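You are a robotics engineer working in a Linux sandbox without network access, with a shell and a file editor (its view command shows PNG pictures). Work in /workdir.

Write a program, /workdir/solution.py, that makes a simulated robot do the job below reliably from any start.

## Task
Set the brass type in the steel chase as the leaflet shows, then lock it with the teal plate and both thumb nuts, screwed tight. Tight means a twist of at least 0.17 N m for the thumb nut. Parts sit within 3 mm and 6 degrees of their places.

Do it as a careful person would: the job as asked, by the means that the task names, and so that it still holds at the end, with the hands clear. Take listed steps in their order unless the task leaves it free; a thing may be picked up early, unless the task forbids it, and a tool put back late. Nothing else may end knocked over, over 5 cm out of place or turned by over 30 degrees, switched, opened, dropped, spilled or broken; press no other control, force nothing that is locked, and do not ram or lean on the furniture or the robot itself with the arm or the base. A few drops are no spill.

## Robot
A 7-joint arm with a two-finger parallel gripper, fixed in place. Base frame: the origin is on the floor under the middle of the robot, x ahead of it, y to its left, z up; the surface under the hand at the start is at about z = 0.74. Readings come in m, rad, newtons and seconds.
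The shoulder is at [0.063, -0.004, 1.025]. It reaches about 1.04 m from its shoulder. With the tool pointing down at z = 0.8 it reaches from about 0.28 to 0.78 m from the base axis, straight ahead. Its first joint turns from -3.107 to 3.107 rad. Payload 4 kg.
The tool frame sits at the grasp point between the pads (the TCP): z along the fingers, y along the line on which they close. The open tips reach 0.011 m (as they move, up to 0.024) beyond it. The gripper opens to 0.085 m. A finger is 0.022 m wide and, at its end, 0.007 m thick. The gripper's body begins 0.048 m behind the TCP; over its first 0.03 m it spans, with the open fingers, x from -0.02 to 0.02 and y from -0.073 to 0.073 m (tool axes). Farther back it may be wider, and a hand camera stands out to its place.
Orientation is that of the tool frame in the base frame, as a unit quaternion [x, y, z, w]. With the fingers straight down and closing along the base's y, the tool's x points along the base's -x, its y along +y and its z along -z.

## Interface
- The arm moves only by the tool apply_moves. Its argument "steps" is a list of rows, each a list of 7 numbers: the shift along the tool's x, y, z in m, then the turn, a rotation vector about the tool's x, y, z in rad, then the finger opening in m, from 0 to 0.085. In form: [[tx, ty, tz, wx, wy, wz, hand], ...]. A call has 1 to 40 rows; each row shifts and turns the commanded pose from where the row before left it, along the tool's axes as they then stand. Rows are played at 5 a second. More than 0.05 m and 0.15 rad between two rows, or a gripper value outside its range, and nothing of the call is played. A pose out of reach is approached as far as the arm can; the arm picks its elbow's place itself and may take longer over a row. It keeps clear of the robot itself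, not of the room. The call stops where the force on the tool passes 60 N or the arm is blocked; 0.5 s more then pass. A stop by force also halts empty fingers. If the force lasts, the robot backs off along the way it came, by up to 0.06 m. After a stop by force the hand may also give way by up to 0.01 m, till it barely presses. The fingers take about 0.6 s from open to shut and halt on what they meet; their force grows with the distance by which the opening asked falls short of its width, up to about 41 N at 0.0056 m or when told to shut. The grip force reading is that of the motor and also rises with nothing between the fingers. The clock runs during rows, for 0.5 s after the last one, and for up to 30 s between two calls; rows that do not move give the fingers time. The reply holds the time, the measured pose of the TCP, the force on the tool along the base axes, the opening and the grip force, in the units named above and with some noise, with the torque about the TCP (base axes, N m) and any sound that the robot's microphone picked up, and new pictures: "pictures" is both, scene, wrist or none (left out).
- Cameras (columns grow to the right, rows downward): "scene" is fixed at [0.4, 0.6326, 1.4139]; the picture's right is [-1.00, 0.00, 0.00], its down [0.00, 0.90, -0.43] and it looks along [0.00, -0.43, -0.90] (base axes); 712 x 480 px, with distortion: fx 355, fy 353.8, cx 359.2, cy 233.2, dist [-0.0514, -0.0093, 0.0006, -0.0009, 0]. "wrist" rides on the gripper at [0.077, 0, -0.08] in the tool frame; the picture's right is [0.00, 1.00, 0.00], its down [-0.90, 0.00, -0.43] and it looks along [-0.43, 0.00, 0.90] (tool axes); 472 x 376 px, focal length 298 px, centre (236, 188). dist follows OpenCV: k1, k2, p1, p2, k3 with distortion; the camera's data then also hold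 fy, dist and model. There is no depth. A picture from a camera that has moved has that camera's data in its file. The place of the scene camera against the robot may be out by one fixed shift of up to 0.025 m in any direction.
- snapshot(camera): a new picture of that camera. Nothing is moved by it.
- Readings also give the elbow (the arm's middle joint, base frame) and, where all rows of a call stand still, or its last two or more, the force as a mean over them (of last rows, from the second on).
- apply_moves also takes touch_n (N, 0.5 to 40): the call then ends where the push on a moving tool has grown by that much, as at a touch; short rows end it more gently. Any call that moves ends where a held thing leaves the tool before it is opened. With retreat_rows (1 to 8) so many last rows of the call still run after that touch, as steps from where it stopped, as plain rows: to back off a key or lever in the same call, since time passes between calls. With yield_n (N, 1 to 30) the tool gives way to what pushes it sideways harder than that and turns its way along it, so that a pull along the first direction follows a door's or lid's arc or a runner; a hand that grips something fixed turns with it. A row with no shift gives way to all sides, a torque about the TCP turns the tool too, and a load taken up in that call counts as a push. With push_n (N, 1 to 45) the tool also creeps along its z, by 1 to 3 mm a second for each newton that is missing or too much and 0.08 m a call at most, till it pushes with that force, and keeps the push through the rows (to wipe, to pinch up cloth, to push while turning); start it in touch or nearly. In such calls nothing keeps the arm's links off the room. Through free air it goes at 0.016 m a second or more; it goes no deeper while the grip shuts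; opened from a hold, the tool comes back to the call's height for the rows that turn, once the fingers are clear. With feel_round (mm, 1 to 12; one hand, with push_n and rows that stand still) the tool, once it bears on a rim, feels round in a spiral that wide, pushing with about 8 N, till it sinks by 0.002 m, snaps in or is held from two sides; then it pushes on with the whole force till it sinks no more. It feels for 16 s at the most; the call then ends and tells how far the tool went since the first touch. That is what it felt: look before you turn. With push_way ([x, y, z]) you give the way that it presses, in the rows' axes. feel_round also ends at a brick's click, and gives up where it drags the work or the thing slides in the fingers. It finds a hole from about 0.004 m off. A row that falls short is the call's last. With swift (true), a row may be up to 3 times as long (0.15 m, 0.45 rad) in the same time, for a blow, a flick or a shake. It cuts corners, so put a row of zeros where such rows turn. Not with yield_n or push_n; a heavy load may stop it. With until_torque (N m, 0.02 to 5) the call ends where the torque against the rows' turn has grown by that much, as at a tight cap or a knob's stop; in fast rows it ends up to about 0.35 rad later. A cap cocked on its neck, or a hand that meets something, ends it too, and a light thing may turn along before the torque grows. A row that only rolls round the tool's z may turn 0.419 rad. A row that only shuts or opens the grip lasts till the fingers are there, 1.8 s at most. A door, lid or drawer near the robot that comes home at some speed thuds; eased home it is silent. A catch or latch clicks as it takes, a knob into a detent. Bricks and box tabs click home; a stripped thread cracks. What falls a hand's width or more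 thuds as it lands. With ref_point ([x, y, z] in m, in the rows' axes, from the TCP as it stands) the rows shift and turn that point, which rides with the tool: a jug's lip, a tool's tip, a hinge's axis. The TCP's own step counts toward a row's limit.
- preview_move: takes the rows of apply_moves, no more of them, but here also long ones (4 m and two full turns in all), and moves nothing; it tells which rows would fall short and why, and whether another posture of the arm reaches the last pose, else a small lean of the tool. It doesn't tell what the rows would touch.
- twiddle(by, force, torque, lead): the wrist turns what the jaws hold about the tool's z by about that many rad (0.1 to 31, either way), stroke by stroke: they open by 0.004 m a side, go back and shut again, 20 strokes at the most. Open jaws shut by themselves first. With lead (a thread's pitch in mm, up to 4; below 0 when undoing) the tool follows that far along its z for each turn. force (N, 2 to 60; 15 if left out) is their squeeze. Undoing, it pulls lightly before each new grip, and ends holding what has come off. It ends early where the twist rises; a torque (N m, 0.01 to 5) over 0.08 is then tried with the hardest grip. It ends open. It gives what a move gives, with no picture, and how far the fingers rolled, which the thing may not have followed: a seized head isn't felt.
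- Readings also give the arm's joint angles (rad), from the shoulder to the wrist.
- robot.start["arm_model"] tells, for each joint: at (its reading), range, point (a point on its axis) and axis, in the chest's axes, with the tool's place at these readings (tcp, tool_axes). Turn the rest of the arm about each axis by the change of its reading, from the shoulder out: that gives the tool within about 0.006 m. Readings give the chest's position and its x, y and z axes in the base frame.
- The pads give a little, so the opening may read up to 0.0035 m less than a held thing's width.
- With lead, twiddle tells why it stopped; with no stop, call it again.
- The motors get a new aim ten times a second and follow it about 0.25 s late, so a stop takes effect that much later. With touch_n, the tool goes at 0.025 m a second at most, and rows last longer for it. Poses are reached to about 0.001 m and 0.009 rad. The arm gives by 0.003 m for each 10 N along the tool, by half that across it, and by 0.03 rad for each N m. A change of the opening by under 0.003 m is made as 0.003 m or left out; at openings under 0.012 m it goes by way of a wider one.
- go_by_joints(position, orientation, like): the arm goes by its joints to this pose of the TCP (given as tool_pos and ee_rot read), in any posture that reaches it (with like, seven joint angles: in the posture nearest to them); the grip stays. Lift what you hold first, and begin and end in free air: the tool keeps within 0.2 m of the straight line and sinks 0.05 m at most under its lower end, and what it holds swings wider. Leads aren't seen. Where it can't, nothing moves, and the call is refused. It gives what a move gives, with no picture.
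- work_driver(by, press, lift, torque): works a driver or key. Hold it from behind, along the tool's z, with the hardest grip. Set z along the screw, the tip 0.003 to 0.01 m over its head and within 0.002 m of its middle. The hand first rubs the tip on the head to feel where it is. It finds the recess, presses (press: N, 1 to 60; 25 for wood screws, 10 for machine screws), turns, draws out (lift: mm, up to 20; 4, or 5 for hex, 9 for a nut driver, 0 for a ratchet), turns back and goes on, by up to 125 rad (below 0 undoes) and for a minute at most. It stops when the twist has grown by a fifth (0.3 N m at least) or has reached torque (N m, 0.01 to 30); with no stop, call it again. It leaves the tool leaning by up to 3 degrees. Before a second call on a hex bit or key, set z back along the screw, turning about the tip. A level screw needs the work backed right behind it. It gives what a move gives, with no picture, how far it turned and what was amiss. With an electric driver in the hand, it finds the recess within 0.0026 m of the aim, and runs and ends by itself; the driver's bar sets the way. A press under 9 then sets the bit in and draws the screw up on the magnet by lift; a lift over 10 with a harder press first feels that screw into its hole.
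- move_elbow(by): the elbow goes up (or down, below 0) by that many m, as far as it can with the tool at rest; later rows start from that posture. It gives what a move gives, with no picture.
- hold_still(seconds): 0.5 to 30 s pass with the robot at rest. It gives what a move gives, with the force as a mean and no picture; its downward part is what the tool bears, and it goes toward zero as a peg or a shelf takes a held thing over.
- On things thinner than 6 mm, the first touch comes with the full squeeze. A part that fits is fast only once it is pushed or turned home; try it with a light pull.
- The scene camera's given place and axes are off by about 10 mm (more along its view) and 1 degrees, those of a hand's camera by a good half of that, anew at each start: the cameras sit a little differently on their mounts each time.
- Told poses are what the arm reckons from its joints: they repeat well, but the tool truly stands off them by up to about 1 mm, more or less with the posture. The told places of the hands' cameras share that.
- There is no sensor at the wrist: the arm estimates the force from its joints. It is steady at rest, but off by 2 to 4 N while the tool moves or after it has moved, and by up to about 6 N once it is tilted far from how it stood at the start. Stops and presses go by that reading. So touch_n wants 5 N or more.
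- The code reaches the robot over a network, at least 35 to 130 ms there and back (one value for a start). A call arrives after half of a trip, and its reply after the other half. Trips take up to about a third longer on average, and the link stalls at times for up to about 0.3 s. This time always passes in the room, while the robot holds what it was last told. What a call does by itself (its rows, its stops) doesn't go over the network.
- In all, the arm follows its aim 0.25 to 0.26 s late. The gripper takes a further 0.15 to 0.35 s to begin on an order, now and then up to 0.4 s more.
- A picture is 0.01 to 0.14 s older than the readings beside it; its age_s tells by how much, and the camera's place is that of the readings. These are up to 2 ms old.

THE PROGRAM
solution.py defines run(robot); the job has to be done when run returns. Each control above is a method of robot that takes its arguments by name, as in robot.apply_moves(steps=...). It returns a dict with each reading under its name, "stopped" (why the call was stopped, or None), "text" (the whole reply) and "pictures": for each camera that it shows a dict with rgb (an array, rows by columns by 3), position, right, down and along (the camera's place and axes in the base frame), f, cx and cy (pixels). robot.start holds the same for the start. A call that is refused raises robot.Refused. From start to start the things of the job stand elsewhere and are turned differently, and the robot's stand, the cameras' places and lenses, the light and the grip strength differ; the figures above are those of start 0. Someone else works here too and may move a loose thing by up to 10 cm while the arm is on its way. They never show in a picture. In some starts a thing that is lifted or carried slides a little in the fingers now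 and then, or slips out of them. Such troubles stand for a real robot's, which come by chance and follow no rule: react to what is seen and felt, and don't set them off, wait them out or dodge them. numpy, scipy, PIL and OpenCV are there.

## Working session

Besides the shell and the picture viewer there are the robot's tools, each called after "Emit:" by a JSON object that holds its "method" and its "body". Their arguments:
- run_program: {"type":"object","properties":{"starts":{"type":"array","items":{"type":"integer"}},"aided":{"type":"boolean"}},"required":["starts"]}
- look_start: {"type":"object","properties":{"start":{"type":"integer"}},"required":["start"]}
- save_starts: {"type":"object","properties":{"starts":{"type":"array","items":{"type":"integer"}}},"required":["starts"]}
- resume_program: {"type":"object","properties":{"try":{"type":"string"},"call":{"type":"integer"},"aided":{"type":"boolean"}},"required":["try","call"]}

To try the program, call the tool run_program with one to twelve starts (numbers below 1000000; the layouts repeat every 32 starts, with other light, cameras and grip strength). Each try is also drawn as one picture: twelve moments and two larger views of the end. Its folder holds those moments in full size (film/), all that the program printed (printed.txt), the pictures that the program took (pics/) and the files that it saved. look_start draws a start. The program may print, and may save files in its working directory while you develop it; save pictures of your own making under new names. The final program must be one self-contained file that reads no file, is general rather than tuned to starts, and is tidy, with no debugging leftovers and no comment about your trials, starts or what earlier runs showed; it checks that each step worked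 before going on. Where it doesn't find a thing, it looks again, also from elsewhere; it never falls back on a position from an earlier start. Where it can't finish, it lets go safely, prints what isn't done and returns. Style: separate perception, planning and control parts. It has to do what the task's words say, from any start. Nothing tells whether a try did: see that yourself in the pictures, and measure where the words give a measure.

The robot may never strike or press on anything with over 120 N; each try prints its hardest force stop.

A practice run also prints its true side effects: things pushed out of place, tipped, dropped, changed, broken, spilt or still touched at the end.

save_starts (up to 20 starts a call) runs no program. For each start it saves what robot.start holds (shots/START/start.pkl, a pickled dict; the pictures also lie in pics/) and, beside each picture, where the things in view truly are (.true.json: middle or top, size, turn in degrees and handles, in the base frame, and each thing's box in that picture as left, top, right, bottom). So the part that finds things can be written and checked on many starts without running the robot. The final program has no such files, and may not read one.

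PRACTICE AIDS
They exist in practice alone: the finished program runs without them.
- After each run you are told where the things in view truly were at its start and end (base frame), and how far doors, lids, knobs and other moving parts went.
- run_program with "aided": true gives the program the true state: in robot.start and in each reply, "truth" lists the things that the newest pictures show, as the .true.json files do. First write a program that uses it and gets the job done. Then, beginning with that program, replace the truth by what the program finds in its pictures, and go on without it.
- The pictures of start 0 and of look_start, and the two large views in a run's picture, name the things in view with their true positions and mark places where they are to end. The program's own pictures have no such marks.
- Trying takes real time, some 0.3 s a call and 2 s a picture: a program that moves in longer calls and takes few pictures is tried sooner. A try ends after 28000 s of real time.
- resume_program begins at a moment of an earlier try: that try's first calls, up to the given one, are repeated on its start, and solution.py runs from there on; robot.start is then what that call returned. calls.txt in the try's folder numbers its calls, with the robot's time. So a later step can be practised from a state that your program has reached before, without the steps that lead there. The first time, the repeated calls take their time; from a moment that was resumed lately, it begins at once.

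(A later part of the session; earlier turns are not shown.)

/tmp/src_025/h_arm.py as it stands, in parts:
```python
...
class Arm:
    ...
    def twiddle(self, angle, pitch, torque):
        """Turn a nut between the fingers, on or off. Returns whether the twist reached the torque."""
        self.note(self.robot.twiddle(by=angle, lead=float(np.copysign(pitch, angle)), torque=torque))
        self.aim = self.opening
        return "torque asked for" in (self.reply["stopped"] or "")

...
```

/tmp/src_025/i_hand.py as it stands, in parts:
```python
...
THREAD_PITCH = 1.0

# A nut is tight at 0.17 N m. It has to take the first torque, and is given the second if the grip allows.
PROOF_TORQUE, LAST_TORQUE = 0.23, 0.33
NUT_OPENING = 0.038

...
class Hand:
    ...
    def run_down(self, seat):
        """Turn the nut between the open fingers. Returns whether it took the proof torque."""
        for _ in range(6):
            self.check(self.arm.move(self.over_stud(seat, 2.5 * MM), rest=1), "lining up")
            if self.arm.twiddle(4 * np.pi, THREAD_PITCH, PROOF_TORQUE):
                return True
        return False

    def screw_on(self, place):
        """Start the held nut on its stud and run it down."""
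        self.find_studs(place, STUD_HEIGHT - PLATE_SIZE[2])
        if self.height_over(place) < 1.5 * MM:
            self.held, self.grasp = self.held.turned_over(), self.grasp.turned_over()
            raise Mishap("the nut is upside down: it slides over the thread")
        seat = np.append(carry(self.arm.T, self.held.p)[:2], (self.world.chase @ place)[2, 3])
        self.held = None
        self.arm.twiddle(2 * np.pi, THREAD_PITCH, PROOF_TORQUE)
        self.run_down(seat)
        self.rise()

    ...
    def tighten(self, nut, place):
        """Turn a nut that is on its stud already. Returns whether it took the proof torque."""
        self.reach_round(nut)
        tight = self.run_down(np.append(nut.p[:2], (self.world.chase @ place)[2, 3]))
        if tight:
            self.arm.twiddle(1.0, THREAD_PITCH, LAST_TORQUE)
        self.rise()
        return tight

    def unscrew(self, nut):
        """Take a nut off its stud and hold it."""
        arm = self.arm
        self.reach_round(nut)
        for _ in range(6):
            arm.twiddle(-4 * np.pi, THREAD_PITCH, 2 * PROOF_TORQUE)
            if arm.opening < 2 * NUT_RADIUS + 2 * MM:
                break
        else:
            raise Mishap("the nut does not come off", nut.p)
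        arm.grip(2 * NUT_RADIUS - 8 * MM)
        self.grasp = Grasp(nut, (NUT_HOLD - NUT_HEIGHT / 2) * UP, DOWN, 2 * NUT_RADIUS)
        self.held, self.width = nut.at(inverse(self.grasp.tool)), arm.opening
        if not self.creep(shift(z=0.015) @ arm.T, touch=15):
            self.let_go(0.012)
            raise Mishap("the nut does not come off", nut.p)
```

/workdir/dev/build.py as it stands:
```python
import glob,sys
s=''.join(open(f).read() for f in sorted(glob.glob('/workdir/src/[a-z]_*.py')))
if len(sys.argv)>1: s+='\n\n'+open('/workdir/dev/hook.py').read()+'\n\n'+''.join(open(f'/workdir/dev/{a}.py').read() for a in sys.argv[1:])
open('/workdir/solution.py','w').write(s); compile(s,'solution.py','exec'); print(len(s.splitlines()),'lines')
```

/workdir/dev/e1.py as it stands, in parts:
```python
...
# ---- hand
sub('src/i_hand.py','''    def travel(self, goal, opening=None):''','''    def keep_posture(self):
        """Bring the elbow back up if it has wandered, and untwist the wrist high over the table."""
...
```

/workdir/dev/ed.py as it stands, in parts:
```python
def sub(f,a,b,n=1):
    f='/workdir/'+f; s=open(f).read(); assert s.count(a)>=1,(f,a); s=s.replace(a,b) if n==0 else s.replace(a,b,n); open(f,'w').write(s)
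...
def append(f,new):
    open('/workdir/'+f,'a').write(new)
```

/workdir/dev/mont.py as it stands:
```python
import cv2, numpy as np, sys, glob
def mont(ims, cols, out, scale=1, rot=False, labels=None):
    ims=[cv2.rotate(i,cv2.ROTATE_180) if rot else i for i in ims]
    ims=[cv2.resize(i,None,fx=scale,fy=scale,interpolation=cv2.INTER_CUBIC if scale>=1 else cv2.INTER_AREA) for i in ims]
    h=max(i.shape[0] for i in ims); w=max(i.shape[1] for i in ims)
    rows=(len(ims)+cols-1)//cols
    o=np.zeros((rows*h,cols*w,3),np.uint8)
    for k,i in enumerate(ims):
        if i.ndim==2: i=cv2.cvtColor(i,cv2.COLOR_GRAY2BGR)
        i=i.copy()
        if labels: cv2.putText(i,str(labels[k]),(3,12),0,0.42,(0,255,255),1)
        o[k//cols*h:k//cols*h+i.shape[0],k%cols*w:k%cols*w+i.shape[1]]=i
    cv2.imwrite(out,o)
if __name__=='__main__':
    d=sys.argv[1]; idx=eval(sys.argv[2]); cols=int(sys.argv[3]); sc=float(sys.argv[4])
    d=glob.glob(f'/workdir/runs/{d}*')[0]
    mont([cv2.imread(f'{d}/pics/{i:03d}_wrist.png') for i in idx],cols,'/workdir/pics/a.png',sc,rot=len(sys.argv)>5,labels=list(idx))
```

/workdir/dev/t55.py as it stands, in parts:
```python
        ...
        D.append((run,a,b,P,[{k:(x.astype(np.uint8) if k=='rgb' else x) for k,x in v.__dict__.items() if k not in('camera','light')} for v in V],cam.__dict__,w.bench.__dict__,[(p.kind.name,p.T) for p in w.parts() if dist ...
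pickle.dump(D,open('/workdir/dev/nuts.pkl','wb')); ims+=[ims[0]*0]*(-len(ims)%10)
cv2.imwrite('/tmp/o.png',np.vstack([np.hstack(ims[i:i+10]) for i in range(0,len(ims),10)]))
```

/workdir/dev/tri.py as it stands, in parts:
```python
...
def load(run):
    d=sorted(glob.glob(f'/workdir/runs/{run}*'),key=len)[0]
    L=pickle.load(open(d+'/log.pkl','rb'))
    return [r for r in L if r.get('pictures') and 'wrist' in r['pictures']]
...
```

Emit:
{"method": "resume_program", "body": {"try": "025_start106", "call": 755, "aided": true}}

```text
start 106: the program ran to its end; ended at 2274 s after 18 calls; force stops 0; side effects: none; picture: runs/026_start106/film.png
truly, at the start (base frame, m): spacer block middle [0.53, -0.106, 0.756], turned 76.0 degrees; letter k die middle [0.64, 0.366, 0.758], turned 6.0 degrees; letter n die middle [0.602, 0.367, 0.758], turned -15.0 degrees; letter a die middle [0.489, 0.509, 0.75], turned 111.0 degrees; letter h die middle [0.614, 0.291, 0.758], turned 24.0 degrees; letter t die middle [0.534, 0.305, 0.758], turned -23.0 degrees; spacer block middle [0.514, -0.013, 0.75], turned -19.0 degrees; spacer block middle [0.472, -0.092, 0.756], turned -84.0 degrees; heart die middle [0.572, 0.418, 0.758], turned 123.0 degrees; letter u die middle [0.448, 0.333, 0.755], turned 34.0 degrees; letter o die middle [0.571, 0.459, 0.758], turned -173.0 degrees; letter y die middle [0.622, 0.406, 0.758], turned 30.0 degrees; leaf die middle [0.572, 0.511, 0.752], turned -37.0 degrees; spacer block middle [0.483, -0.058, 0.756], turned 48.0 degrees; border die middle [0.578, -0.065, 0.758], turned -92.0 degrees; star die middle [0.494, 0.245, 0.752], turned 109.0 degrees
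truly, at the end (base frame, m): spacer block middle [0.562, 0.196, 0.762], turned -90.0 degrees; letter k die middle [0.6, 0.179, 0.764], turned -90.0 degrees; letter n die middle [0.6, 0.16, 0.764], turned 90.0 degrees; letter a die middle [0.6, 0.14, 0.764], turned -90.0 degrees; letter h die middle [0.6, 0.12, 0.764], turned 90.0 degrees; letter t die middle [0.599, 0.102, 0.764], turned -90.0 degrees; spacer block middle [0.6, 0.196, 0.762], turned 90.0 degrees; spacer block middle [0.562, 0.087, 0.762], turned 90.0 degrees; heart die middle [0.562, 0.181, 0.764], turned -90.0 degrees; letter u die middle [0.562, 0.162, 0.764], turned -90.0 degrees; letter o die middle [0.562, 0.141, 0.764], turned -90.0 degrees; letter y die middle [0.562, 0.121, 0.764], turned -90.0 degrees; leaf die middle [0.562, 0.102, 0.764], turned -90.0 degrees; spacer block middle [0.599, 0.086, 0.762], turned -90.0 degrees; border die middle [0.525, 0.177, 0.764], turned 90.0 degrees; star die middle [0.524, 0.141, 0.764], turned -90.0 degrees
40.1 792.3] F [0.5, 0.1, 0.7] M [-0.18, 0.11, 0.07] o 0.0245 ff 20.8 q7 -2.899 None None None
roll t2104 [524.5  40.1 792.3] F [-0.8, -0.1, 1.1] M [-0.17, -0.06, 0.07] o 0.0245 ff 21.4 q7 -2.909 None None None
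roll t2105 [524.5  40.1 792.3] F [-0.6, 0.8, 0.9] M [-0.38, -0.03, 0.19] o 0.0245 ff 20.6 q7 -2.929 None None None
roll t2107 [524.6  40.1 792.2] F [0.5, -0.4, 0.9] M [-0.12, 0.14, 0.14] o 0.0245 ff 21.1 q7 -2.948 None None None
roll t2108 [524.6  40.1 792.2] F [0.0, -0.3, 1.0] M [-0.18, 0.09, 0.17] o 0.0245 ff 20.5 q7 -2.960 None None None
roll t2109 [524.6  40.1 792.3] F [1.6, -0.2, 0.4] M [-0.18, 0.28, 0.11] o 0.0248 ff 21.1 q7 -2.979 None None None
roll t2110 [524.5  40.1 792.3] F [-0.2, -0.3, 0.9] M [-0.07, 0.07, 0.02] o 0.0248 ff 20.8 q7 -2.988 None None None
roll t2111 [524.6  40.1 792.3] F [-0.6, -1.1, 0.7] M [-0.04, -0.03, 0.04] o 0.0248 ff 20.7 q7 -3.002 None None None
roll t2112 [524.6  40.1 792.3] F [0.0, -0.6, 0.3] M [-0.1, -0.05, -0.01] o 0.0248 ff 21.3 q7 -3.004 None None None
fast t2115 [524.7  40.1 793. ] F [-1.3, -0.2, 3.6] M [-0.16, -0.03, -0.02] o 0.0245 ff 21.2 q7 -3.065 None None None
open t2116 [524.8  40.2 791.8] F [-0.5, -1.0, 1.4] M [-0.05, -0.09, 0.04] o 0.0376 ff 0.1 q7 -3.065 None None None
{'by': 2.0, 'torque': 0.23, 'lead': 1.0} t2151 [525.5  40.2 791.6] F [1.1, -2.0, -0.4] M [0.15, 0.19, -0.13] o 0.0376 ff 0.0 q7 -2.238 2.007 4 None
{'by': 2.0, 'torque': 0.23, 'force': 60} t2193 [524.8  39.9 792.5] F [-1.2, -0.8, -0.2] M [0.01, -0.26, -0.15] o 0.0376 ff 0.0 q7 -2.340 2.007 5 None
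{'by': 2.0, 'torque': 0.23, 'force': 60, 'lead': 1.0} t2236 [524.7  40.  793.3] F [-0.9, -3.0, 0.4] M [0.39, -0.13, -0.05] o 0.0376 ff 0.0 q7 -2.407 2.007 5 None
{'by': 2.0, 'torque': 0.2} t2256 [524.5  39.8 793.7] F [-0.4, -1.9, 1.0] M [0.19, 0.05, -0.14] o 0.0376 ff 0.1 q7 -1.621 0.017 2 the twist at the wrist rose to the torque asked for
{'by': 2.0, 'torque': 0.33, 'force': 60} t2274 [525.   39.8 794.2] F [0.8, -0.5, 0.4] M [-0.11, 0.12, -0.01] o 0.0376 ff 0.1 q7 -2.400 2.007 3 None
time_s: 2273.5
tool_pos: [0.525, 0.0398, 0.7942]
ee_rot: [-0.065, 0.998, 0.001, 0.001]
contact_force: [0.8, -0.5, 0.4]
mean force: [0.99, -0.64, 0.39]
wrist_torque: [-0.11, 0.12, -0.01]
opening: 0.0376
finger_force: 0.1
joint angles: [0.611, 0.836, 0.853, 1.792, -0.798, 0.897, -2.4]
elbow: [0.323, 0.1749, 1.3029]
chest position: [-0.0001, -0.0, 1.0248]
chest axes: [[1.0, 0.0, 0.0], [0.0, 1.0, 0.0], [0.0, 0.0, 1.0]]
fingers rolled: 2.007
strokes: 3
calls 0 cpu 2
```

```bash
cd /workdir; head -8 runs/026_start106/printed.txt | cut -c1-200 | tail -3; grep -n "^shut\|^start\|^roll" runs/026_start106/printed.txt | head -4; cd dev; cat > t73.py <<'E'
from lib import *
out=[]
for run in sorted(glob.glob('/workdir/runs/01[78]_*'))+sorted(glob.glob('/workdir/runs/02[23]_*')):
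    try: L=pickle.load(open(run+'/log.pkl','rb'))
    except Exception: continue
    ff=[r['finger_force'] for r in L if r['tag']=='bring']
    tw=[(round(r['fingers rolled'],1),r['strokes'],'T' if r['stopped'] else '-') for r in L if 'strokes' in r]
    out.append((np.median(ff),run[-11:],' '.join('%s/%s%s'%t for t in tw)))
for o in sorted(out): print('%.1f'%o[0],o[1],o[2][:170])
E
python3 t73.py
```

```text
wrist_torque: [-0.32, 0.17, -0.03]
opening: 0.0376
finger_force: 0.1
15:start t2098 [524.5  40.3 792.2] F [1.0, 1.0, 0.2] M [-0.32, 0.17, -0.03] o 0.0376 ff 0.1 q7 -2.864 11.362 6 None
16:shut t2101 [524.4  40.2 792.2] F [-0.2, -1.0, 0.8] M [-0.11, 0.11, -0.03] o 0.024 ff 20.7 q7 -2.864 None None None
17:roll t2102 [524.5  40.2 792.2] F [0.6, -0.9, 0.1] M [-0.09, 0.13, 0.14] o 0.024 ff 21.2 q7 -2.876 None None None
18:roll t2103 [524.5  40.1 792.3] F [0.5, 0.1, 0.7] M [-0.18, 0.11, 0.07] o 0.0245 ff 20.8 q7 -2.899 None None None
0.1 /017_start5 
18.8 023_start50 
19.4 023_start38 6.3/3- 12.6/6- 12.6/6- 6.4/5T 0.3/2T 1.0/2- 6.3/3- 12.6/6- 12.6/6- 7.5/7T 0.0/2T 1.0/1-
20.0 017_start21 6.3/3- 12.6/6- 12.6/6- 6.5/5T 0.4/2T 1.0/1- 6.3/3- 12.6/6- 12.6/6- 6.2/5T 3.9/4T 1.0/1-
21.5 023_start33 6.3/3- 12.6/6- 12.6/6- 6.3/5T 1.0/4T 1.0/1- 6.3/3- 12.6/6- 12.6/6- 6.5/5T 3.5/4T 1.0/1-
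21.6 /017_start3 6.3/3- 12.6/6- 12.6/6- 6.4/5T 3.5/4T 1.0/1- 6.3/3- 12.6/6- 12.6/6- 6.5/5T 0.0/2T 1.0/1-
22.2 018_start25 6.3/3- 12.6/6- 12.6/6- 6.4/6T 0.3/2T 1.0/1- 6.3/3- 12.6/6- 12.6/6- 12.6/6- 12.6/6- 12.6/6- 12.6/6- 12.6/5- 12.6/5- 12.6/5- 12.6/5- 12.6/5- 12.6/5- -3.7/2T 6.3/3- 12.6/6- 
23.4 018_start29 6.3/3- 12.6/6- 12.6/6- 6.2/5T 1.0/4T 1.0/1- 6.3/3- 12.6/6- 12.6/6- 7.8/8T 0.0/2T 1.0/1-
24.1 022_start32 
24.4 018_start28 
24.7 018_start24 6.3/3- 12.6/6- 12.6/6- 6.5/5T 3.5/4T 1.0/1- 6.3/3- 12.6/6- 12.6/6- 7.2/8T 0.0/2T 1.0/1-
25.3 018_start19 6.3/3- 12.6/6- 12.6/6- 6.5/5T 0.0/2T 1.0/2- 6.3/3- 12.6/6- 12.6/6- 6.6/5T 0.0/2T 1.0/2-
25.3 023_start49 6.3/3- 12.6/6- 12.6/6- 7.3/7T 3.5/4T 1.0/1- 6.3/3- 12.6/6- 12.6/6- 6.5/5T 1.3/4T 1.0/1-
25.4 /017_start8 6.3/3- 12.6/6- 12.6/6- 6.2/5T 0.0/2T 1.0/2- 6.3/3- 12.6/6- 12.6/6- 6.4/5T 1.0/4T 1.0/1-
25.7 023_start41 12.6/5- 12.6/5- 12.6/5- 0.5/2T 0.7/2T 6.3/4- 12.6/6- 12.6/6- 6.4/5T 0.3/2T 1.0/1-
26.4 022_start44 6.3/3- 12.6/6- 12.6/6- 6.5/5T 0.0/2T 1.0/1- 6.3/3- 12.6/6- 12.6/6- 6.7/5T 0.0/2T 1.0/1-
26.8 018_start31 6.3/3- 12.6/6- 12.6/6- 6.5/5T 0.0/2T 1.0/1- 6.3/3- 12.6/6- 12.6/6- 6.6/5T 0.0/2T 1.0/1-
28.5 018_start23 6.3/3- 12.6/6- 12.6/6- 6.8/5T 0.0/2T 1.0/1- 6.3/3- 12.6/6- 12.6/6- 6.5/5T 0.3/2T 1.0/1-
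28.6 /017_start4 6.3/3- 12.6/6- 12.6/6- 6.5/5T 0.3/2T 1.0/1- 6.3/3- 12.6/6- 12.6/6- 6.4/5T 0.2/2T 0.0/2T
28.6 018_start20 6.3/3- 12.6/6- 12.6/6- 6.6/5T 0.0/2T 1.0/2- 6.3/3- 12.6/6- 12.6/6- 6.8/5T 1.3/3T 1.0/1-
28.6 023_start43 6.3/3- 12.6/6- 12.6/6- 6.3/5T 0.0/2T 1.0/1- 6.3/3- 12.6/6- 12.6/6- 6.5/5T 0.0/2T 1.0/2-
29.0 022_start52 6.3/3- 12.6/6- 12.6/6- 6.2/5T 0.2/2T 0.0/2T 6.3/3- 12.6/6- 12.6/6- 6.4/5T 0.0/2T 1.0/2-
30.4 022_start40 
30.7 /017_start7 6.3/3- 12.6/6- 12.6/6- 6.2/5T 0.0/2T 0.0/2T 6.3/3- 12.6/6- 12.6/6- 6.4/5T 0.0/2T 1.0/2-
31.6 017_start30 6.3/3- 12.6/6- 12.6/6- 6.6/5T 0.3/2T 1.0/1- 6.3/3- 12.6/6- 12.6/6- 6.4/5T 0.3/2T 1.0/2-
31.8 017_start13 6.3/3- 12.6/6- 12.6/6- 6.5/5T 0.0/2T 1.0/1- 6.3/3- 12.6/6- 12.6/6- 6.4/5T 0.0/2T 0.0/2T
32.2 /017_start2 
32.2 018_start14 6.3/3- 12.6/6- 12.6/6- 6.0/5T 0.0/2T 0.0/2T 6.3/3- 12.6/6- 12.6/6- 6.2/5T 0.0/2T 0.0/2T
32.7 018_start16 6.3/3- 12.6/6- 12.6/6- 6.5/5T 0.0/2T 0.0/2T 6.3/3- 12.6/6- 12.6/6- 6.2/5T 0.0/2T 1.0/1-
33.7 017_start12 6.3/3- 12.6/6- 12.6/6- 6.5/5T 0.0/2T 0.0/2T 6.3/3- 12.6/6- 12.6/6- 6.6/5T 0.0/2T 1.0/1-
33.7 017_start10 6.3/3- 12.6/6- 12.6/6- 6.0/5T 0.3/2T 0.0/2T 6.3/3- 12.6/6- 12.6/6- 6.6/5T 0.0/2T 1.0/1-
34.6 022_start36 6.3/3- 12.6/6- 12.6/6- 6.5/5T 0.3/2T 0.0/2T 6.3/3- 12.6/6- 12.6/6- 6.4/5T 0.0/2T 0.0/2T
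35.5 022_start35 6.3/3- 12.6/6- 12.6/6- 6.2/5T 0.0/2T 0.0/2T -12.6/6- -12.6/5- -12.6/5- -3.5/2T 6.3/3- 12.6/6- 12.6/6- 6.4/5T 0.0/2T 0.0/2T 6.3/3- 12.6/6- 12.6/6- 6.5/5T 0.0/2T 1.0/2-
35.5 023_start47 6.3/3- 12.6/6- 12.6/6- 6.5/5T 0.0/2T 0.3/2T 6.3/3- 12.6/6- 12.6/6- 6.4/5T 0.0/2T 0.0/2T
35.6 022_start48 6.3/3- 12.6/6- 12.6/6- 6.5/5T 0.4/2T 0.0/2T 6.3/3- 12.6/6- 12.6/6- 6.2/5T 2.5/6T 1.0/1-
38.5 018_start26 6.3/3- 12.6/6- 12.6/6- 6.5/5T 0.0/2T 0.2/2T 6.3/3- 12.6/6- 12.6/6- 6.2/5T 0.5/2T 1.0/1-
39.5 022_start46 6.3/3- 12.6/6- 12.6/6- 6.5/5T 0.0/2T 0.0/2T 6.3/3- 12.6/6- 12.6/6- 6.6/5T 0.0/2T 0.0/2T
41.5 023_start34 6.3/3- 12.6/6- 12.6/6- 6.5/5T 0.0/2T 1.0/1- 6.3/3- 12.6/6- 12.6/6- 6.2/5T 0.0/2T 0.0/2T
42.7 018_start22 6.3/3- 12.6/6- 12.6/6- 6.5/5T 0.0/2T 0.0/2T 6.3/3- 12.6/6- 12.6/6- 6.6/5T 0.0/2T 0.0/2T
43.8 /017_start6 
```

```bash
cd /workdir; python3 - <<'E'
import sys; sys.path.insert(0,'/workdir/dev')
from ed import *
h='src/i_hand.py'
sub(h,'''# A nut is tight at 0.17 N m. It has to take the first torque, and is given the second if the grip allows.
PROOF_TORQUE, LAST_TORQUE = 0.23, 0.33
''','''# A nut is tight at 0.17 N m. It has to take one of the proof torques, which come down for a weak grip that
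# slips on it, and is then given the last torque as far as the grip allows.
PROOF_TORQUES, LAST_TORQUE = (0.23, 0.23, 0.23, 0.21, 0.2, 0.19), 0.33
''')
sub(h,'''Returns whether it took the proof torque."""
        for _ in range(6):
''','''Returns whether it took a proof torque."""
        for torque in PROOF_TORQUES:
''')
sub(h,"            if self.arm.twiddle(4 * np.pi, THREAD_PITCH, PROOF_TORQUE):","            if self.arm.twiddle(4 * np.pi, THREAD_PITCH, torque):")
sub(h,"self.arm.twiddle(2 * np.pi, THREAD_PITCH, PROOF_TORQUE)","self.arm.twiddle(2 * np.pi, THREAD_PITCH, PROOF_TORQUES[0])")
sub(h,"THREAD_PITCH, 2 * PROOF_TORQUE)","THREAD_PITCH, 1.4 * LAST_TORQUE)")
sub(h,"already. Returns whether it took the proof torque.","already. Returns whether it took a proof torque.")
E
grep -n "PROOF" src/*.py; cat dev/x_stress.py dev/x_job.py
```

```text
src/i_hand.py:12:PROOF_TORQUES, LAST_TORQUE = (0.23, 0.23, 0.23, 0.21, 0.2, 0.19), 0.33
src/i_hand.py:268:        for torque in PROOF_TORQUES:
src/i_hand.py:282:        self.arm.twiddle(2 * np.pi, THREAD_PITCH, PROOF_TORQUES[0])
RND=[None]; DROP=[None]; DONE=set(); MAXM[0]=30; Job.ATTEMPTS=16
_fit=Job.fit
def _f(s,part,grasp,number):
    p=.3 if number<PLATE else .65
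    if number not in DONE and RND[0].random()<p: DROP[0]=int(RND[0].integers(0,5))
    DONE.add(number)
    try: return _fit(s,part,grasp,number)
    finally: DROP[0]=None
Job.fit=_f
_move=Arm.move
def _m(s,*goals,step=.045,**o):
    if DROP[0] is None or TAG[0]!='bring' or step!=.03: return _move(s,*goals,step=step,**o)
    poses=[s.T]
    for g in goals: poses+=straight_path(poses[-1],g,step)
    links=[inverse(a)@b for a,b in zip(poses,poses[1:])]
    rows=[[*map(float,T[:3,3]),*map(float,turn_vector(T[:3,:3])),s.aim] for T in links]+[[0.]*6+[s.aim] for _ in range(2)]
    far=[np.linalg.norm(T[:3,3]-poses[-1][:3,3]) for T in poses[1:]]
    k=next(i for i,d in enumerate(far) if d<=DROP[0]*.025+1e-6)
    for r in rows[k:]: r[6]=min(.085,s.aim+.016)
    dv(' FORCED DROP',DROP[0]); DROP[0]=None
    cut=max(0,len(rows)-40)
    if cut: s.call(s.robot.apply_moves,steps=rows[:cut])
    s.call(s.robot.apply_moves,steps=rows[cut:]); s.grip(s.aim,4)
    return True
Arm.move=_m
def x(robot):
    RND[0]=np.random.default_rng(int(abs(robot.start['tool_pos'][0])*1e4+robot.start['pictures']['wrist']['rgb'].sum()%1000)); _run(robot)
run=guarded(x)
run=guarded(_run)
```

```bash
cd /workdir/dev; python3 build.py x_stress
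```

```text
2897 lines
```

Emit:
{"method": "run_program", "body": {"starts": [53,54,55,56,57,58,59,60,61,63], "aided": true}}

```text
start 53: the program ran to its end; ended at 2100 s after 991 calls; force stops 0; side effects: none; picture: runs/027_start53/film.png
truly, at the start (base frame, m): spacer block middle [0.535, -0.002, 0.75], turned -170.0 degrees; letter k die middle [0.601, 0.339, 0.758], turned -174.0 degrees; letter n die middle [0.674, 0.35, 0.752], turned -66.0 degrees; letter a die middle [0.492, 0.495, 0.756], turned 30.0 degrees; letter h die middle [0.584, 0.269, 0.758], turned -36.0 degrees; letter t die middle [0.47, 0.231, 0.752], turned -98.0 degrees; spacer block middle [0.474, 0.023, 0.75], turned 102.0 degrees; spacer block middle [0.468, -0.116, 0.756], turned -174.0 degrees; heart die middle [0.61, 0.401, 0.758], turned -96.0 degrees; letter u die middle [0.468, 0.419, 0.758], turned -86.0 degrees; letter o die middle [0.602, 0.482, 0.758], turned -115.0 degrees; letter y die middle [0.55, 0.409, 0.758], turned 1.0 degrees; leaf die middle [0.552, 0.457, 0.758], turned 90.0 degrees; spacer block middle [0.469, 0.0, 0.75], turned -158.0 degrees; border die middle [0.578, -0.065, 0.758], turned -92.0 degrees; star die middle [0.622, 0.278, 0.758], turned 165.0 degrees
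truly, at the end (base frame, m): spacer block middle [0.6, 0.196, 0.762], turned -90.0 degrees; letter k die middle [0.6, 0.18, 0.764], turned -90.0 degrees; letter n die middle [0.6, 0.161, 0.764], turned -90.0 degrees; letter a die middle [0.6, 0.141, 0.764], turned -90.0 degrees; letter h die middle [0.6, 0.121, 0.764], turned 90.0 degrees; letter t die middle [0.6, 0.102, 0.764], turned -90.0 degrees; spacer block middle [0.6, 0.087, 0.762], turned -90.0 degrees; spacer block middle [0.521, 0.119, 0.762], turned -2.0 degrees; heart die middle [0.562, 0.181, 0.764], turned -90.0 degrees; letter u die middle [0.562, 0.162, 0.764], turned -90.0 degrees; letter o die middle [0.562, 0.141, 0.764], turned -89.0 degrees; letter y die middle [0.561, 0.12, 0.766], turned -91.0 degrees; leaf die middle [0.552, 0.457, 0.758], turned 90.0 degrees; spacer block middle [0.562, 0.196, 0.762], turned -90.0 degrees; border die middle [0.578, -0.065, 0.758], turned -92.0 degrees; star die middle [0.622, 0.278, 0.758], turned 165.0 degrees
Trouble: the K slipped out of the fingers
Trouble: the K is not where it was seen
Trouble: the K slipped out of the fingers
Trouble: the H has slid in the fingers
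Trouble: the spacer slipped out of the fingers
Trouble: the U slipped out of the fingers
Trouble: the Y slipped out of the fingers
Trouble: the fingers did not shut on the K
Trouble: the fingers did not shut on the K
Trouble: the fingers did not shut on the K
Trouble: the fingers did not shut on the T
Trouble: the fingers did not shut on the K
Trouble: the fingers did not shut on the K
Trouble: the fingers did not shut on the K
Trouble: the fingers did not shut on the K
Trouble: the fingers did not shut on the O
Trouble: the fingers did not shut on the K
Trouble: the fingers did not shut on the K
Trouble: the fingers did not shut on the K
Giving up: the Y would not go into its place
Not in place: Y, leaf, spacer, border, star, border, plate, nut, nut
calls 992 cpu 356

start 54: the program ran to its end; ended at 3137 s after 1375 calls; force stops 0; side effects: none; picture: runs/027_start54/film.png
truly, at the start (base frame, m): spacer block middle [0.507, -0.012, 0.75], turned 109.0 degrees; letter k die middle [0.632, 0.412, 0.758], turned -167.0 degrees; letter n die middle [0.592, 0.4, 0.758], turned 111.0 degrees; letter a die middle [0.499, 0.487, 0.758], turned -91.0 degrees; letter h die middle [0.468, 0.221, 0.752], turned 72.0 degrees; letter t die middle [0.513, 0.337, 0.758], turned -20.0 degrees; spacer block middle [0.522, -0.077, 0.756], turned -106.0 degrees; spacer block middle [0.47, -0.033, 0.756], turned -167.0 degrees; heart die middle [0.677, 0.405, 0.752], turned -47.0 degrees; letter u die middle [0.45, 0.359, 0.754], turned 9.0 degrees; letter o die middle [0.61, 0.457, 0.758], turned -86.0 degrees; letter y die middle [0.639, 0.362, 0.758], turned 134.0 degrees; leaf die middle [0.566, 0.501, 0.752], turned -169.0 degrees; spacer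 block middle [0.499, -0.145, 0.756], turned 44.0 degrees; border die middle [0.578, -0.065, 0.758], turned -92.0 degrees; star die middle [0.463, 0.282, 0.758], turned 138.0 degrees
truly, at the end (base frame, m): spacer block middle [0.562, 0.196, 0.762], turned 90.0 degrees; letter k die middle [0.6, 0.18, 0.764], turned -90.0 degrees; letter n die middle [0.6, 0.161, 0.764], turned -90.0 degrees; letter a die middle [0.6, 0.141, 0.764], turned -90.0 degrees; letter h die middle [0.6, 0.121, 0.764], turned 90.0 degrees; letter t die middle [0.6, 0.102, 0.764], turned -90.0 degrees; spacer block middle [0.601, 0.087, 0.765], turned 90.0 degrees; spacer block middle [0.6, 0.196, 0.762], turned -90.0 degrees; heart die middle [0.562, 0.181, 0.764], turned -90.0 degrees; letter u die middle [0.562, 0.162, 0.764], turned -90.0 degrees; letter o die middle [0.562, 0.141, 0.764], turned -90.0 degrees; letter y die middle [0.562, 0.121, 0.764], turned -90.0 degrees; leaf die middle [0.562, 0.103, 0.764], turned -90.0 degrees; spacer block middle [0.562, 0.087, 0.762], turned -91.0 degrees; border die middle [0.524, 0.177, 0.764], turned 90.0 degrees; star die middle [0.525, 0.141, 0.764], turned -90.0 degrees
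Trouble: the spacer slipped out of the fingers
Trouble: the K slipped out of the fingers
Trouble: the fingers did not shut on the heart
Trouble: the T slipped out of the fingers
Trouble: the spacer slipped out of the fingers
Trouble: the spacer slipped out of the fingers
Trouble: the heart slipped out of the fingers
Trouble: the U slipped out of the fingers
Trouble: the Y slipped out of the fingers
Trouble: the spacer slipped out of the fingers
Trouble: the star slipped out of the fingers
Trouble: the plate slipped out of the fingers
Trouble: the nut slipped out of the fingers
Trouble: the arm was stopped while lining up
Trouble: the nut slipped out of the fingers
Trouble: the nut slipped out of the fingers
Trouble: the nut slipped out of the fingers
The type is set and locked.
calls 1376 cpu 240

start 55: the program ran to its end; ended at 2582 s after 1033 calls; force stops 0; side effects: none; picture: runs/027_start55/film.png
truly, at the start (base frame, m): spacer block middle [0.51, -0.097, 0.756], turned 94.0 degrees; letter k die middle [0.608, 0.295, 0.752], turned 81.0 degrees; letter n die middle [0.502, 0.351, 0.758], turned -94.0 degrees; letter a die middle [0.562, 0.394, 0.758], turned 23.0 degrees; letter h die middle [0.461, 0.312, 0.758], turned 47.0 degrees; letter t die middle [0.515, 0.275, 0.758], turned -90.0 degrees; spacer block middle [0.42, -0.027, 0.75], turned 84.0 degrees; spacer block middle [0.476, -0.079, 0.756], turned 26.0 degrees; heart die middle [0.56, 0.351, 0.758], turned -96.0 degrees; letter u die middle [0.386, 0.21, 0.75], turned 93.0 degrees; letter o die middle [0.522, 0.467, 0.752], turned 37.0 degrees; letter y die middle [0.602, 0.334, 0.752], turned 1.0 degrees; leaf die middle [0.505, 0.426, 0.758], turned -73.0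 degrees; spacer block middle [0.521, -0.056, 0.75], turned -155.0 degrees; border die middle [0.538, -0.194, 0.758], turned 29.0 degrees; star die middle [0.453, 0.221, 0.758], turned 105.0 degrees
truly, at the end (base frame, m): spacer block middle [0.511, 0.146, 0.765], turned -90.0 degrees; letter k die middle [0.549, 0.129, 0.764], turned -90.0 degrees; letter n die middle [0.549, 0.11, 0.764], turned -90.0 degrees; letter a die middle [0.549, 0.09, 0.764], turned -90.0 degrees; letter h die middle [0.549, 0.07, 0.764], turned 89.0 degrees; letter t die middle [0.549, 0.052, 0.764], turned -90.0 degrees; spacer block middle [0.549, 0.036, 0.762], turned -90.0 degrees; spacer block middle [0.511, 0.037, 0.762], turned 90.0 degrees; heart die middle [0.512, 0.131, 0.764], turned -90.0 degrees; letter u die middle [0.512, 0.112, 0.764], turned -90.0 degrees; letter o die middle [0.512, 0.091, 0.764], turned 90.0 degrees; letter y die middle [0.512, 0.071, 0.764], turned -90.0 degrees; leaf die middle [0.511, 0.053, 0.764], turned -90.0 degrees; spacer block middle [0.55, 0.146, 0.762], turned -90.0 degrees; border die middle [0.474, 0.056, 0.764], turned -90.0 degrees; star die middle [0.474, 0.091, 0.764], turned -90.0 degrees
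Trouble: the N slipped out of the fingers
Trouble: the spacer is not where it was seen
Trouble: the spacer slipped out of the fingers
Trouble: the Y slipped out of the fingers
Trouble: the Y is not where it was seen
Trouble: the heart is not where it was seen
Trouble: the spacer slipped out of the fingers
Trouble: the fingers did not shut on the spacer
Trouble: the plate slipped out of the fingers
Trouble: the nut slipped out of the fingers
The type is set and locked.
calls 1034 cpu 217

start 56: the program ran to its end; ended at 3492 s after 1552 calls; force stops 0; side effects: none; picture: runs/027_start56/film.png
truly, at the start (base frame, m): spacer block middle [0.524, -0.092, 0.756], turned -95.0 degrees; letter k die middle [0.665, 0.386, 0.752], turned -123.0 degrees; letter n die middle [0.571, 0.367, 0.758], turned 17.0 degrees; letter a die middle [0.593, 0.497, 0.755], turned -135.0 degrees; letter h die middle [0.494, 0.345, 0.758], turned 86.0 degrees; letter t die middle [0.468, 0.292, 0.758], turned 127.0 degrees; spacer block middle [0.599, -0.136, 0.756], turned -11.0 degrees; spacer block middle [0.488, -0.071, 0.756], turned -118.0 degrees; heart die middle [0.665, 0.342, 0.748], turned -173.0 degrees; letter u die middle [0.384, 0.416, 0.752], turned 37.0 degrees; letter o die middle [0.595, 0.438, 0.758], turned -72.0 degrees; letter y die middle [0.624, 0.388, 0.758], turned 179.0 degrees; leaf die middle [0.544, 0.479, 0.758], turned 12.0 degrees; spacer block middle [0.469, 0.014, 0.75], turned -24.0 degrees; border die middle [0.609, -0.061, 0.758], turned -17.0 degrees; star die middle [0.478, 0.241, 0.752], turned -4.0 degrees
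truly, at the end (base frame, m): spacer block middle [0.6, 0.086, 0.762], turned 90.0 degrees; letter k die middle [0.6, 0.18, 0.764], turned -90.0 degrees; letter n die middle [0.6, 0.16, 0.764], turned 90.0 degrees; letter a die middle [0.6, 0.14, 0.764], turned -90.0 degrees; letter h die middle [0.6, 0.12, 0.764], turned -90.0 degrees; letter t die middle [0.6, 0.102, 0.764], turned -90.0 degrees; spacer block middle [0.562, 0.196, 0.762], turned 90.0 degrees; spacer block middle [0.562, 0.087, 0.762], turned -90.0 degrees; heart die middle [0.562, 0.181, 0.764], turned -90.0 degrees; letter u die middle [0.562, 0.162, 0.764], turned -90.0 degrees; letter o die middle [0.562, 0.141, 0.764], turned 90.0 degrees; letter y die middle [0.562, 0.121, 0.764], turned -90.0 degrees; leaf die middle [0.562, 0.103, 0.764], turned -90.0 degrees; spacer block middle [0.602, 0.196, 0.765], turned 90.0 degrees; border die middle [0.524, 0.177, 0.764], turned 90.0 degrees; star die middle [0.524, 0.141, 0.764], turned -90.0 degrees
Trouble: the spacer slipped out of the fingers
Trouble: something is in the way in the chase
Trouble: something is in the way in the chase
Trouble: the N slipped out of the fingers
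Trouble: the spacer is not where it was seen
Trouble: the O slipped out of the fingers
Trouble: the Y slipped out of the fingers
Trouble: the leaf slipped out of the fingers
Trouble: there is no way to take the spacer
Trouble: there is no way to take the spacer
Trouble: there is no way to take the spacer
Trouble: the leaf slipped out of the fingers
Trouble: the spacer slipped out of the fingers
Trouble: there is no way to take the spacer
Trouble: the star slipped out of the fingers
Trouble: there is no way to take the star
Trouble: the fingers did not shut on the star
Trouble: there is no way to take the star
Trouble: the fingers did not shut on the star
Trouble: there is no way to take the spacer
Trouble: the fingers did not shut on the star
Trouble: there is no way to take the spacer
Trouble: the star slipped out of the fingers
Trouble: the plate slipped out of the fingers
Trouble: the nut slipped out of the fingers
The type is set and locked.
calls 1553 cpu 348

start 57: the program ran to its end; ended at 2779 s after 1162 calls; force stops 0; side effects: none; picture: runs/027_start57/film.png
truly, at the start (base frame, m): spacer block middle [0.524, -0.242, 0.756], turned -95.0 degrees; letter k die middle [0.634, 0.211, 0.758], turned 85.0 degrees; letter n die middle [0.591, 0.213, 0.758], turned 88.0 degrees; letter a die middle [0.545, 0.358, 0.752], turned 152.0 degrees; letter h die middle [0.482, 0.18, 0.758], turned 49.0 degrees; letter t die middle [0.611, 0.091, 0.752], turned 119.0 degrees; spacer block middle [0.581, -0.164, 0.75], turned 92.0 degrees; spacer block middle [0.622, -0.295, 0.756], turned 110.0 degrees; heart die middle [0.682, 0.193, 0.752], turned 76.0 degrees; letter u die middle [0.446, 0.245, 0.754], turned -128.0 degrees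; letter o die middle [0.611, 0.352, 0.754], turned 64.0 degrees; letter y die middle [0.571, 0.252, 0.758], turned -36.0 degrees; leaf die middle [0.515, 0.297, 0.758], turned -58.0 degrees; spacer block middle [0.472, -0.195, 0.756], turned -92.0 degrees; border die middle [0.578, -0.215, 0.758], turned -92.0 degrees; star die middle [0.473, 0.114, 0.758], turned -19.0 degrees
truly, at the end (base frame, m): spacer block middle [0.562, 0.046, 0.762], turned -90.0 degrees; letter k die middle [0.599, 0.029, 0.764], turned -90.0 degrees; letter n die middle [0.6, 0.01, 0.764], turned 90.0 degrees; letter a die middle [0.6, -0.01, 0.764], turned -90.0 degrees; letter h die middle [0.599, -0.03, 0.764], turned 90.0 degrees; letter t die middle [0.599, -0.048, 0.764], turned -90.0 degrees; spacer block middle [0.6, 0.046, 0.762], turned -90.0 degrees; spacer block middle [0.562, -0.063, 0.762], turned -90.0 degrees; heart die middle [0.562, 0.031, 0.764], turned -90.0 degrees; letter u die middle [0.562, 0.012, 0.764], turned -90.0 degrees; letter o die middle [0.562, -0.009, 0.764], turned 90.0 degrees; letter y die middle [0.562, -0.029, 0.764], turned -90.0 degrees; leaf die middle [0.562, -0.047, 0.764], turned -90.0 degrees; spacer block middle [0.6, -0.063, 0.762], turned -90.0 degrees; border die middle [0.524, 0.027, 0.764], turned 90.0 degrees; star die middle [0.524, -0.009, 0.764], turned -90.0 degrees
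Trouble: the K slipped out of the fingers
Trouble: the N is not where it was seen
Trouble: the T slipped out of the fingers
Trouble: the T slipped out of the fingers
Trouble: the T has slid in the fingers
Trouble: the spacer slipped out of the fingers
Trouble: the spacer slipped out of the fingers
Trouble: the star slipped out of the fingers
Trouble: the star slipped out of the fingers
Trouble: the plate slipped out of the fingers
Trouble: the nut slipped out of the fingers
Trouble: the nut slipped out of the fingers
The type is set and locked.
calls 1163 cpu 211

start 58: the program ran to its end; ended at 3403 s after 1477 calls; force stops 0; side effects: none; picture: runs/027_start58/film.png
truly, at the start (base frame, m): spacer block middle [0.567, -0.061, 0.75], turned -160.0 degrees; letter k die middle [0.732, 0.326, 0.752], turned 33.0 degrees; letter n die middle [0.603, 0.307, 0.758], turned -124.0 degrees; letter a die middle [0.544, 0.407, 0.758], turned -93.0 degrees; letter h die middle [0.513, 0.304, 0.758], turned 71.0 degrees; letter t die middle [0.605, 0.186, 0.75], turned -13.0 degrees; spacer block middle [0.523, -0.023, 0.75], turned 10.0 degrees; spacer block middle [0.595, -0.182, 0.756], turned -21.0 degrees; heart die middle [0.66, 0.351, 0.758], turned -96.0 degrees; letter u die middle [0.495, 0.191, 0.75], turned 140.0 degrees; letter o die middle [0.595, 0.391, 0.758], turned 42.0 degrees; letter y die middle [0.712, 0.365, 0.752], turned 85.0 degrees; leaf die middle [0.672, 0.467, 0.752], turned -45.0 degrees; spacer block middle [0.522, -0.095, 0.756], turned -92.0 degrees; border die middle [0.66, -0.073, 0.757], turned 40.0 degrees; star die middle [0.563, 0.241, 0.758], turned 149.0 degrees
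truly, at the end (base frame, m): spacer block middle [0.65, 0.146, 0.762], turned -90.0 degrees; letter k die middle [0.65, 0.129, 0.764], turned -90.0 degrees; letter n die middle [0.65, 0.11, 0.764], turned -90.0 degrees; letter a die middle [0.649, 0.09, 0.764], turned -90.0 degrees; letter h die middle [0.649, 0.07, 0.764], turned 90.0 degrees; letter t die middle [0.649, 0.052, 0.764], turned -91.0 degrees; spacer block middle [0.612, 0.146, 0.762], turned -90.0 degrees; spacer block middle [0.611, 0.036, 0.762], turned 89.0 degrees; heart die middle [0.612, 0.131, 0.764], turned -90.0 degrees; letter u die middle [0.612, 0.112, 0.764], turned -90.0 degrees; letter o die middle [0.612, 0.091, 0.764], turned 90.0 degrees; letter y die middle [0.612, 0.071, 0.764], turned -90.0 degrees; leaf die middle [0.611, 0.052, 0.764], turned -90.0 degrees; spacer block middle [0.649, 0.036, 0.762], turned 89.0 degrees; border die middle [0.574, 0.127, 0.764], turned 90.0 degrees; star die middle [0.574, 0.091, 0.764], turned -90.0 degrees
Trouble: the spacer slipped out of the fingers
Trouble: the N is not where it was seen
Trouble: the N slipped out of the fingers
Trouble: the O slipped out of the fingers
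Trouble: the A slipped out of the fingers
Trouble: the A slipped out of the fingers
Trouble: the T slipped out of the fingers
Trouble: the spacer slipped out of the fingers
Trouble: the heart slipped out of the fingers
Trouble: the border slipped out of the fingers
Trouble: the plate slipped out of the fingers
Trouble: the nut slipped out of the fingers
The type is set and locked.
calls 1478 cpu 274

start 59: the program ran to its end; ended at 2275 s after 1074 calls; force stops 0; side effects: none; picture: runs/027_start59/film.png
truly, at the start (base frame, m): spacer block middle [0.508, 0.04, 0.75], turned 170.0 degrees; letter k die middle [0.61, 0.395, 0.758], turned 0.0 degrees; letter n die middle [0.595, 0.437, 0.758], turned -32.0 degrees; letter a die middle [0.622, 0.559, 0.752], turned 113.0 degrees; letter h die middle [0.564, 0.383, 0.758], turned -127.0 degrees; letter t die middle [0.479, 0.404, 0.758], turned 89.0 degrees; spacer block middle [0.544, 0.019, 0.756], turned -99.0 degrees; spacer block middle [0.484, -0.066, 0.756], turned 74.0 degrees; heart die middle [0.687, 0.446, 0.752], turned 124.0 degrees; letter u die middle [0.449, 0.339, 0.755], turned 116.0 degrees; letter o die middle [0.569, 0.511, 0.758], turned -180.0 degrees; letter y die middle [0.683, 0.392, 0.752], turned 44.0 degrees; leaf die middle [0.501, 0.514, 0.758], turned -20.0 degrees; spacer block middle [0.499, -0.101, 0.756], turned -159.0 degrees; border die middle [0.589, 0.007, 0.758], turned -101.0 degrees; star die middle [0.558, 0.31, 0.758], turned 30.0 degrees
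truly, at the end (base frame, m): spacer block middle [0.564, 0.109, 0.762], turned -79.0 degrees; letter k die middle [0.6, 0.23, 0.764], turned -90.0 degrees; letter n die middle [0.6, 0.211, 0.764], turned 90.0 degrees; letter a die middle [0.6, 0.191, 0.764], turned -90.0 degrees; letter h die middle [0.6, 0.171, 0.764], turned -90.0 degrees; letter t die middle [0.599, 0.152, 0.764], turned -90.0 degrees; spacer block middle [0.6, 0.246, 0.762], turned 90.0 degrees; spacer block middle [0.6, 0.136, 0.762], turned -90.0 degrees; heart die middle [0.562, 0.231, 0.764], turned -90.0 degrees; letter u die middle [0.562, 0.212, 0.764], turned -90.0 degrees; letter o die middle [0.562, 0.191, 0.764], turned 90.0 degrees; letter y die middle [0.562, 0.171, 0.764], turned -90.0 degrees; leaf die middle [0.563, 0.125, 0.764], turned -79.0 degrees; spacer block middle [0.562, 0.246, 0.762], turned -90.0 degrees; border die middle [0.524, 0.227, 0.764], turned 90.0 degrees; star die middle [0.536, 0.108, 0.761], turned -118.0 degrees
Trouble: the K is not where it was seen
Trouble: the A slipped out of the fingers
Trouble: the spacer slipped out of the fingers
Trouble: the heart slipped out of the fingers
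Trouble: the Y slipped out of the fingers
Trouble: the leaf slipped out of the fingers
Trouble: the spacer slipped out of the fingers
Trouble: the star slipped out of the fingers
Trouble: there is no way to take the leaf
Trouble: there is no way to take the leaf
Trouble: there is no way to take the leaf
Trouble: there is no way to take the leaf
Trouble: there is no way to take the leaf
Trouble: there is no way to take the leaf
Trouble: there is no way to take the leaf
Trouble: there is no way to take the leaf
Giving up: the leaf would not go into its place
Not in place: leaf, spacer, star, border, plate, nut, nut
calls 1075 cpu 345

start 60: the program ran to its end; ended at 2760 s after 1196 calls; force stops 0; side effects: none; picture: runs/027_start60/film.png
truly, at the start (base frame, m): spacer block middle [0.519, -0.284, 0.756], turned 156.0 degrees; letter k die middle [0.691, 0.213, 0.758], turned -37.0 degrees; letter n die middle [0.602, 0.251, 0.758], turned -94.0 degrees; letter a die middle [0.613, 0.367, 0.752], turned -29.0 degrees; letter h die middle [0.667, 0.147, 0.758], turned -65.0 degrees; letter t die middle [0.601, 0.096, 0.752], turned -84.0 degrees; spacer block middle [0.616, -0.162, 0.75], turned -98.0 degrees; spacer block middle [0.591, -0.195, 0.756], turned -55.0 degrees; heart die middle [0.649, 0.222, 0.758], turned -178.0 degrees; letter u die middle [0.498, 0.225, 0.752], turned 92.0 degrees; letter o die middle [0.553, 0.336, 0.758], turned 116.0 degrees; letter y die middle [0.591, 0.191, 0.758], turned 25.0 degrees; leaf die middle [0.659, 0.334, 0.758], turned 144.0 degrees; spacer block middle [0.523, -0.227, 0.756], turned 19.0 degrees; border die middle [0.628, -0.215, 0.758], turned -92.0 degrees; star die middle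 [0.585, 0.145, 0.758], turned -20.0 degrees
truly, at the end (base frame, m): spacer block middle [0.612, 0.046, 0.762], turned -90.0 degrees; letter k die middle [0.65, 0.03, 0.764], turned -90.0 degrees; letter n die middle [0.65, 0.01, 0.764], turned 90.0 degrees; letter a die middle [0.65, -0.009, 0.764], turned -90.0 degrees; letter h die middle [0.65, -0.029, 0.764], turned 90.0 degrees; letter t die middle [0.65, -0.048, 0.764], turned -90.0 degrees; spacer block middle [0.612, -0.063, 0.762], turned -90.0 degrees; spacer block middle [0.65, 0.046, 0.762], turned 90.0 degrees; heart die middle [0.612, 0.031, 0.764], turned -90.0 degrees; letter u die middle [0.612, 0.012, 0.764], turned -90.0 degrees; letter o die middle [0.612, -0.009, 0.764], turned -90.0 degrees; letter y die middle [0.612, -0.029, 0.764], turned -90.0 degrees; leaf die middle [0.612, -0.047, 0.764], turned -90.0 degrees; spacer block middle [0.65, -0.063, 0.762], turned -90.0 degrees; border die middle [0.575, 0.027, 0.764], turned 90.0 degrees; star die middle [0.575, -0.009, 0.764], turned -90.0 degrees
Trouble: the spacer slipped out of the fingers
Trouble: the K slipped out of the fingers
Trouble: the K slipped out of the fingers
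Trouble: the A slipped out of the fingers
Trouble: the A slipped out of the fingers
Trouble: the T slipped out of the fingers
Trouble: the border slipped out of the fingers
Trouble: the plate slipped out of the fingers
Trouble: the nut slipped out of the fingers
Trouble: the nut slipped out of the fingers
The type is set and locked.
calls 1197 cpu 237

start 61: the program ran to its end; ended at 2615 s after 1139 calls; force stops 0; side effects: none; picture: runs/027_start61/film.png
truly, at the start (base frame, m): spacer block middle [0.474, -0.121, 0.756], turned 174.0 degrees; letter k die middle [0.6, 0.275, 0.758], turned -82.0 degrees; letter n die middle [0.557, 0.281, 0.758], turned -171.0 degrees; letter a die middle [0.494, 0.357, 0.758], turned -93.0 degrees; letter h die middle [0.509, 0.203, 0.758], turned -148.0 degrees; letter t die middle [0.618, 0.214, 0.758], turned -154.0 degrees; spacer block middle [0.466, -0.083, 0.75], turned -48.0 degrees; spacer block middle [0.476, -0.184, 0.756], turned -88.0 degrees; heart die middle [0.639, 0.273, 0.758], turned 139.0 degrees; letter u die middle [0.436, 0.356, 0.75], turned 117.0 degrees; letter o die middle [0.62, 0.369, 0.758], turned 68.0 degrees; letter y die middle [0.552, 0.245, 0.758], turned -83.0 degrees; leaf die middle [0.521, 0.415, 0.752], turned 116.0 degrees; spacer block middle [0.512, -0.235, 0.756], turned -102.0 degrees; border die middle [0.563, -0.238, 0.758], turned 160.0 degrees; star die middle [0.581, 0.192, 0.758], turned 82.0 degrees
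truly, at the end (base frame, m): spacer block middle [0.6, 0.096, 0.762], turned -90.0 degrees; letter k die middle [0.6, 0.08, 0.764], turned -90.0 degrees; letter n die middle [0.6, 0.06, 0.764], turned -90.0 degrees; letter a die middle [0.6, 0.041, 0.764], turned -90.0 degrees; letter h die middle [0.6, 0.021, 0.764], turned -90.0 degrees; letter t die middle [0.6, 0.002, 0.764], turned -90.0 degrees; spacer block middle [0.562, -0.013, 0.762], turned -90.0 degrees; spacer block middle [0.6, -0.013, 0.762], turned 90.0 degrees; heart die middle [0.562, 0.081, 0.764], turned -90.0 degrees; letter u die middle [0.562, 0.062, 0.764], turned -90.0 degrees; letter o die middle [0.562, 0.041, 0.764], turned 90.0 degrees; letter y die middle [0.562, 0.021, 0.764], turned -90.0 degrees; leaf die middle [0.562, 0.003, 0.764], turned -90.0 degrees; spacer block middle [0.562, 0.096, 0.762], turned 90.0 degrees; border die middle [0.525, 0.077, 0.764], turned -90.0 degrees; star die middle [0.524, 0.041, 0.764], turned -90.0 degrees
Trouble: the spacer slipped out of the fingers
Trouble: the O is not where it was seen
Trouble: the Y slipped out of the fingers
Trouble: the star is not where it was seen
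Trouble: the plate slipped out of the fingers
Trouble: the nut slipped out of the fingers
Trouble: the nut slipped out of the fingers
Trouble: the nut is upside down: it slides over the thread
The type is set and locked.
calls 1140 cpu 178

start 63: the program ran to its end; ended at 2956 s after 1275 calls; force stops 0; side effects: none; picture: runs/027_start63/film.png
truly, at the start (base frame, m): spacer block middle [0.52, -0.07, 0.756], turned -126.0 degrees; letter k die middle [0.58, 0.339, 0.758], turned -48.0 degrees; letter n die middle [0.557, 0.378, 0.758], turned 120.0 degrees; letter a die middle [0.584, 0.516, 0.752], turned -135.0 degrees; letter h die middle [0.468, 0.285, 0.758], turned -9.0 degrees; letter t die middle [0.503, 0.339, 0.758], turned -57.0 degrees; spacer block middle [0.526, -0.144, 0.756], turned 44.0 degrees; spacer block middle [0.566, -0.148, 0.756], turned -41.0 degrees; heart die middle [0.677, 0.385, 0.752], turned 108.0 degrees; letter u die middle [0.483, 0.448, 0.758], turned 78.0 degrees; letter o die middle [0.61, 0.457, 0.758], turned -86.0 degrees; letter y die middle [0.613, 0.417, 0.758], turned -11.0 degrees; leaf die middle [0.542, 0.513, 0.75], turned 178.0 degrees; spacer block middle [0.595, -0.008, 0.75], turned 70.0 degrees; border die middle [0.578, -0.065, 0.758], turned -92.0 degrees; star die middle [0.464, 0.343, 0.758], turned 108.0 degrees
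truly, at the end (base frame, m): spacer block middle [0.598, 0.086, 0.762], turned 89.0 degrees; letter k die middle [0.6, 0.179, 0.764], turned -91.0 degrees; letter n die middle [0.599, 0.159, 0.764], turned -91.0 degrees; letter a die middle [0.599, 0.14, 0.764], turned -91.0 degrees; letter h die middle [0.599, 0.12, 0.764], turned 89.0 degrees; letter t die middle [0.598, 0.101, 0.764], turned -91.0 degrees; spacer block middle [0.562, 0.195, 0.762], turned 89.0 degrees; spacer block middle [0.56, 0.086, 0.762], turned 89.0 degrees; heart die middle [0.562, 0.18, 0.764], turned -91.0 degrees; letter u die middle [0.561, 0.162, 0.764], turned -91.0 degrees; letter o die middle [0.561, 0.14, 0.764], turned -91.0 degrees; letter y die middle [0.561, 0.12, 0.764], turned -91.0 degrees; leaf die middle [0.56, 0.102, 0.764], turned -91.0 degrees; spacer block middle [0.6, 0.195, 0.762], turned -91.0 degrees; border die middle [0.524, 0.177, 0.764], turned 89.0 degrees; star die middle [0.523, 0.141, 0.764], turned -91.0 degrees
Trouble: the K slipped out of the fingers
Trouble: the N slipped out of the fingers
Trouble: the H slipped out of the fingers
Trouble: the spacer slipped out of the fingers
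Trouble: the U slipped out of the fingers
Trouble: the part does not enter its channel
Trouble: the leaf slipped out of the fingers
Trouble: the border slipped out of the fingers
Trouble: the plate slipped out of the fingers
Trouble: the nut slipped out of the fingers
The type is set and locked.
calls 1276 cpu 232
```

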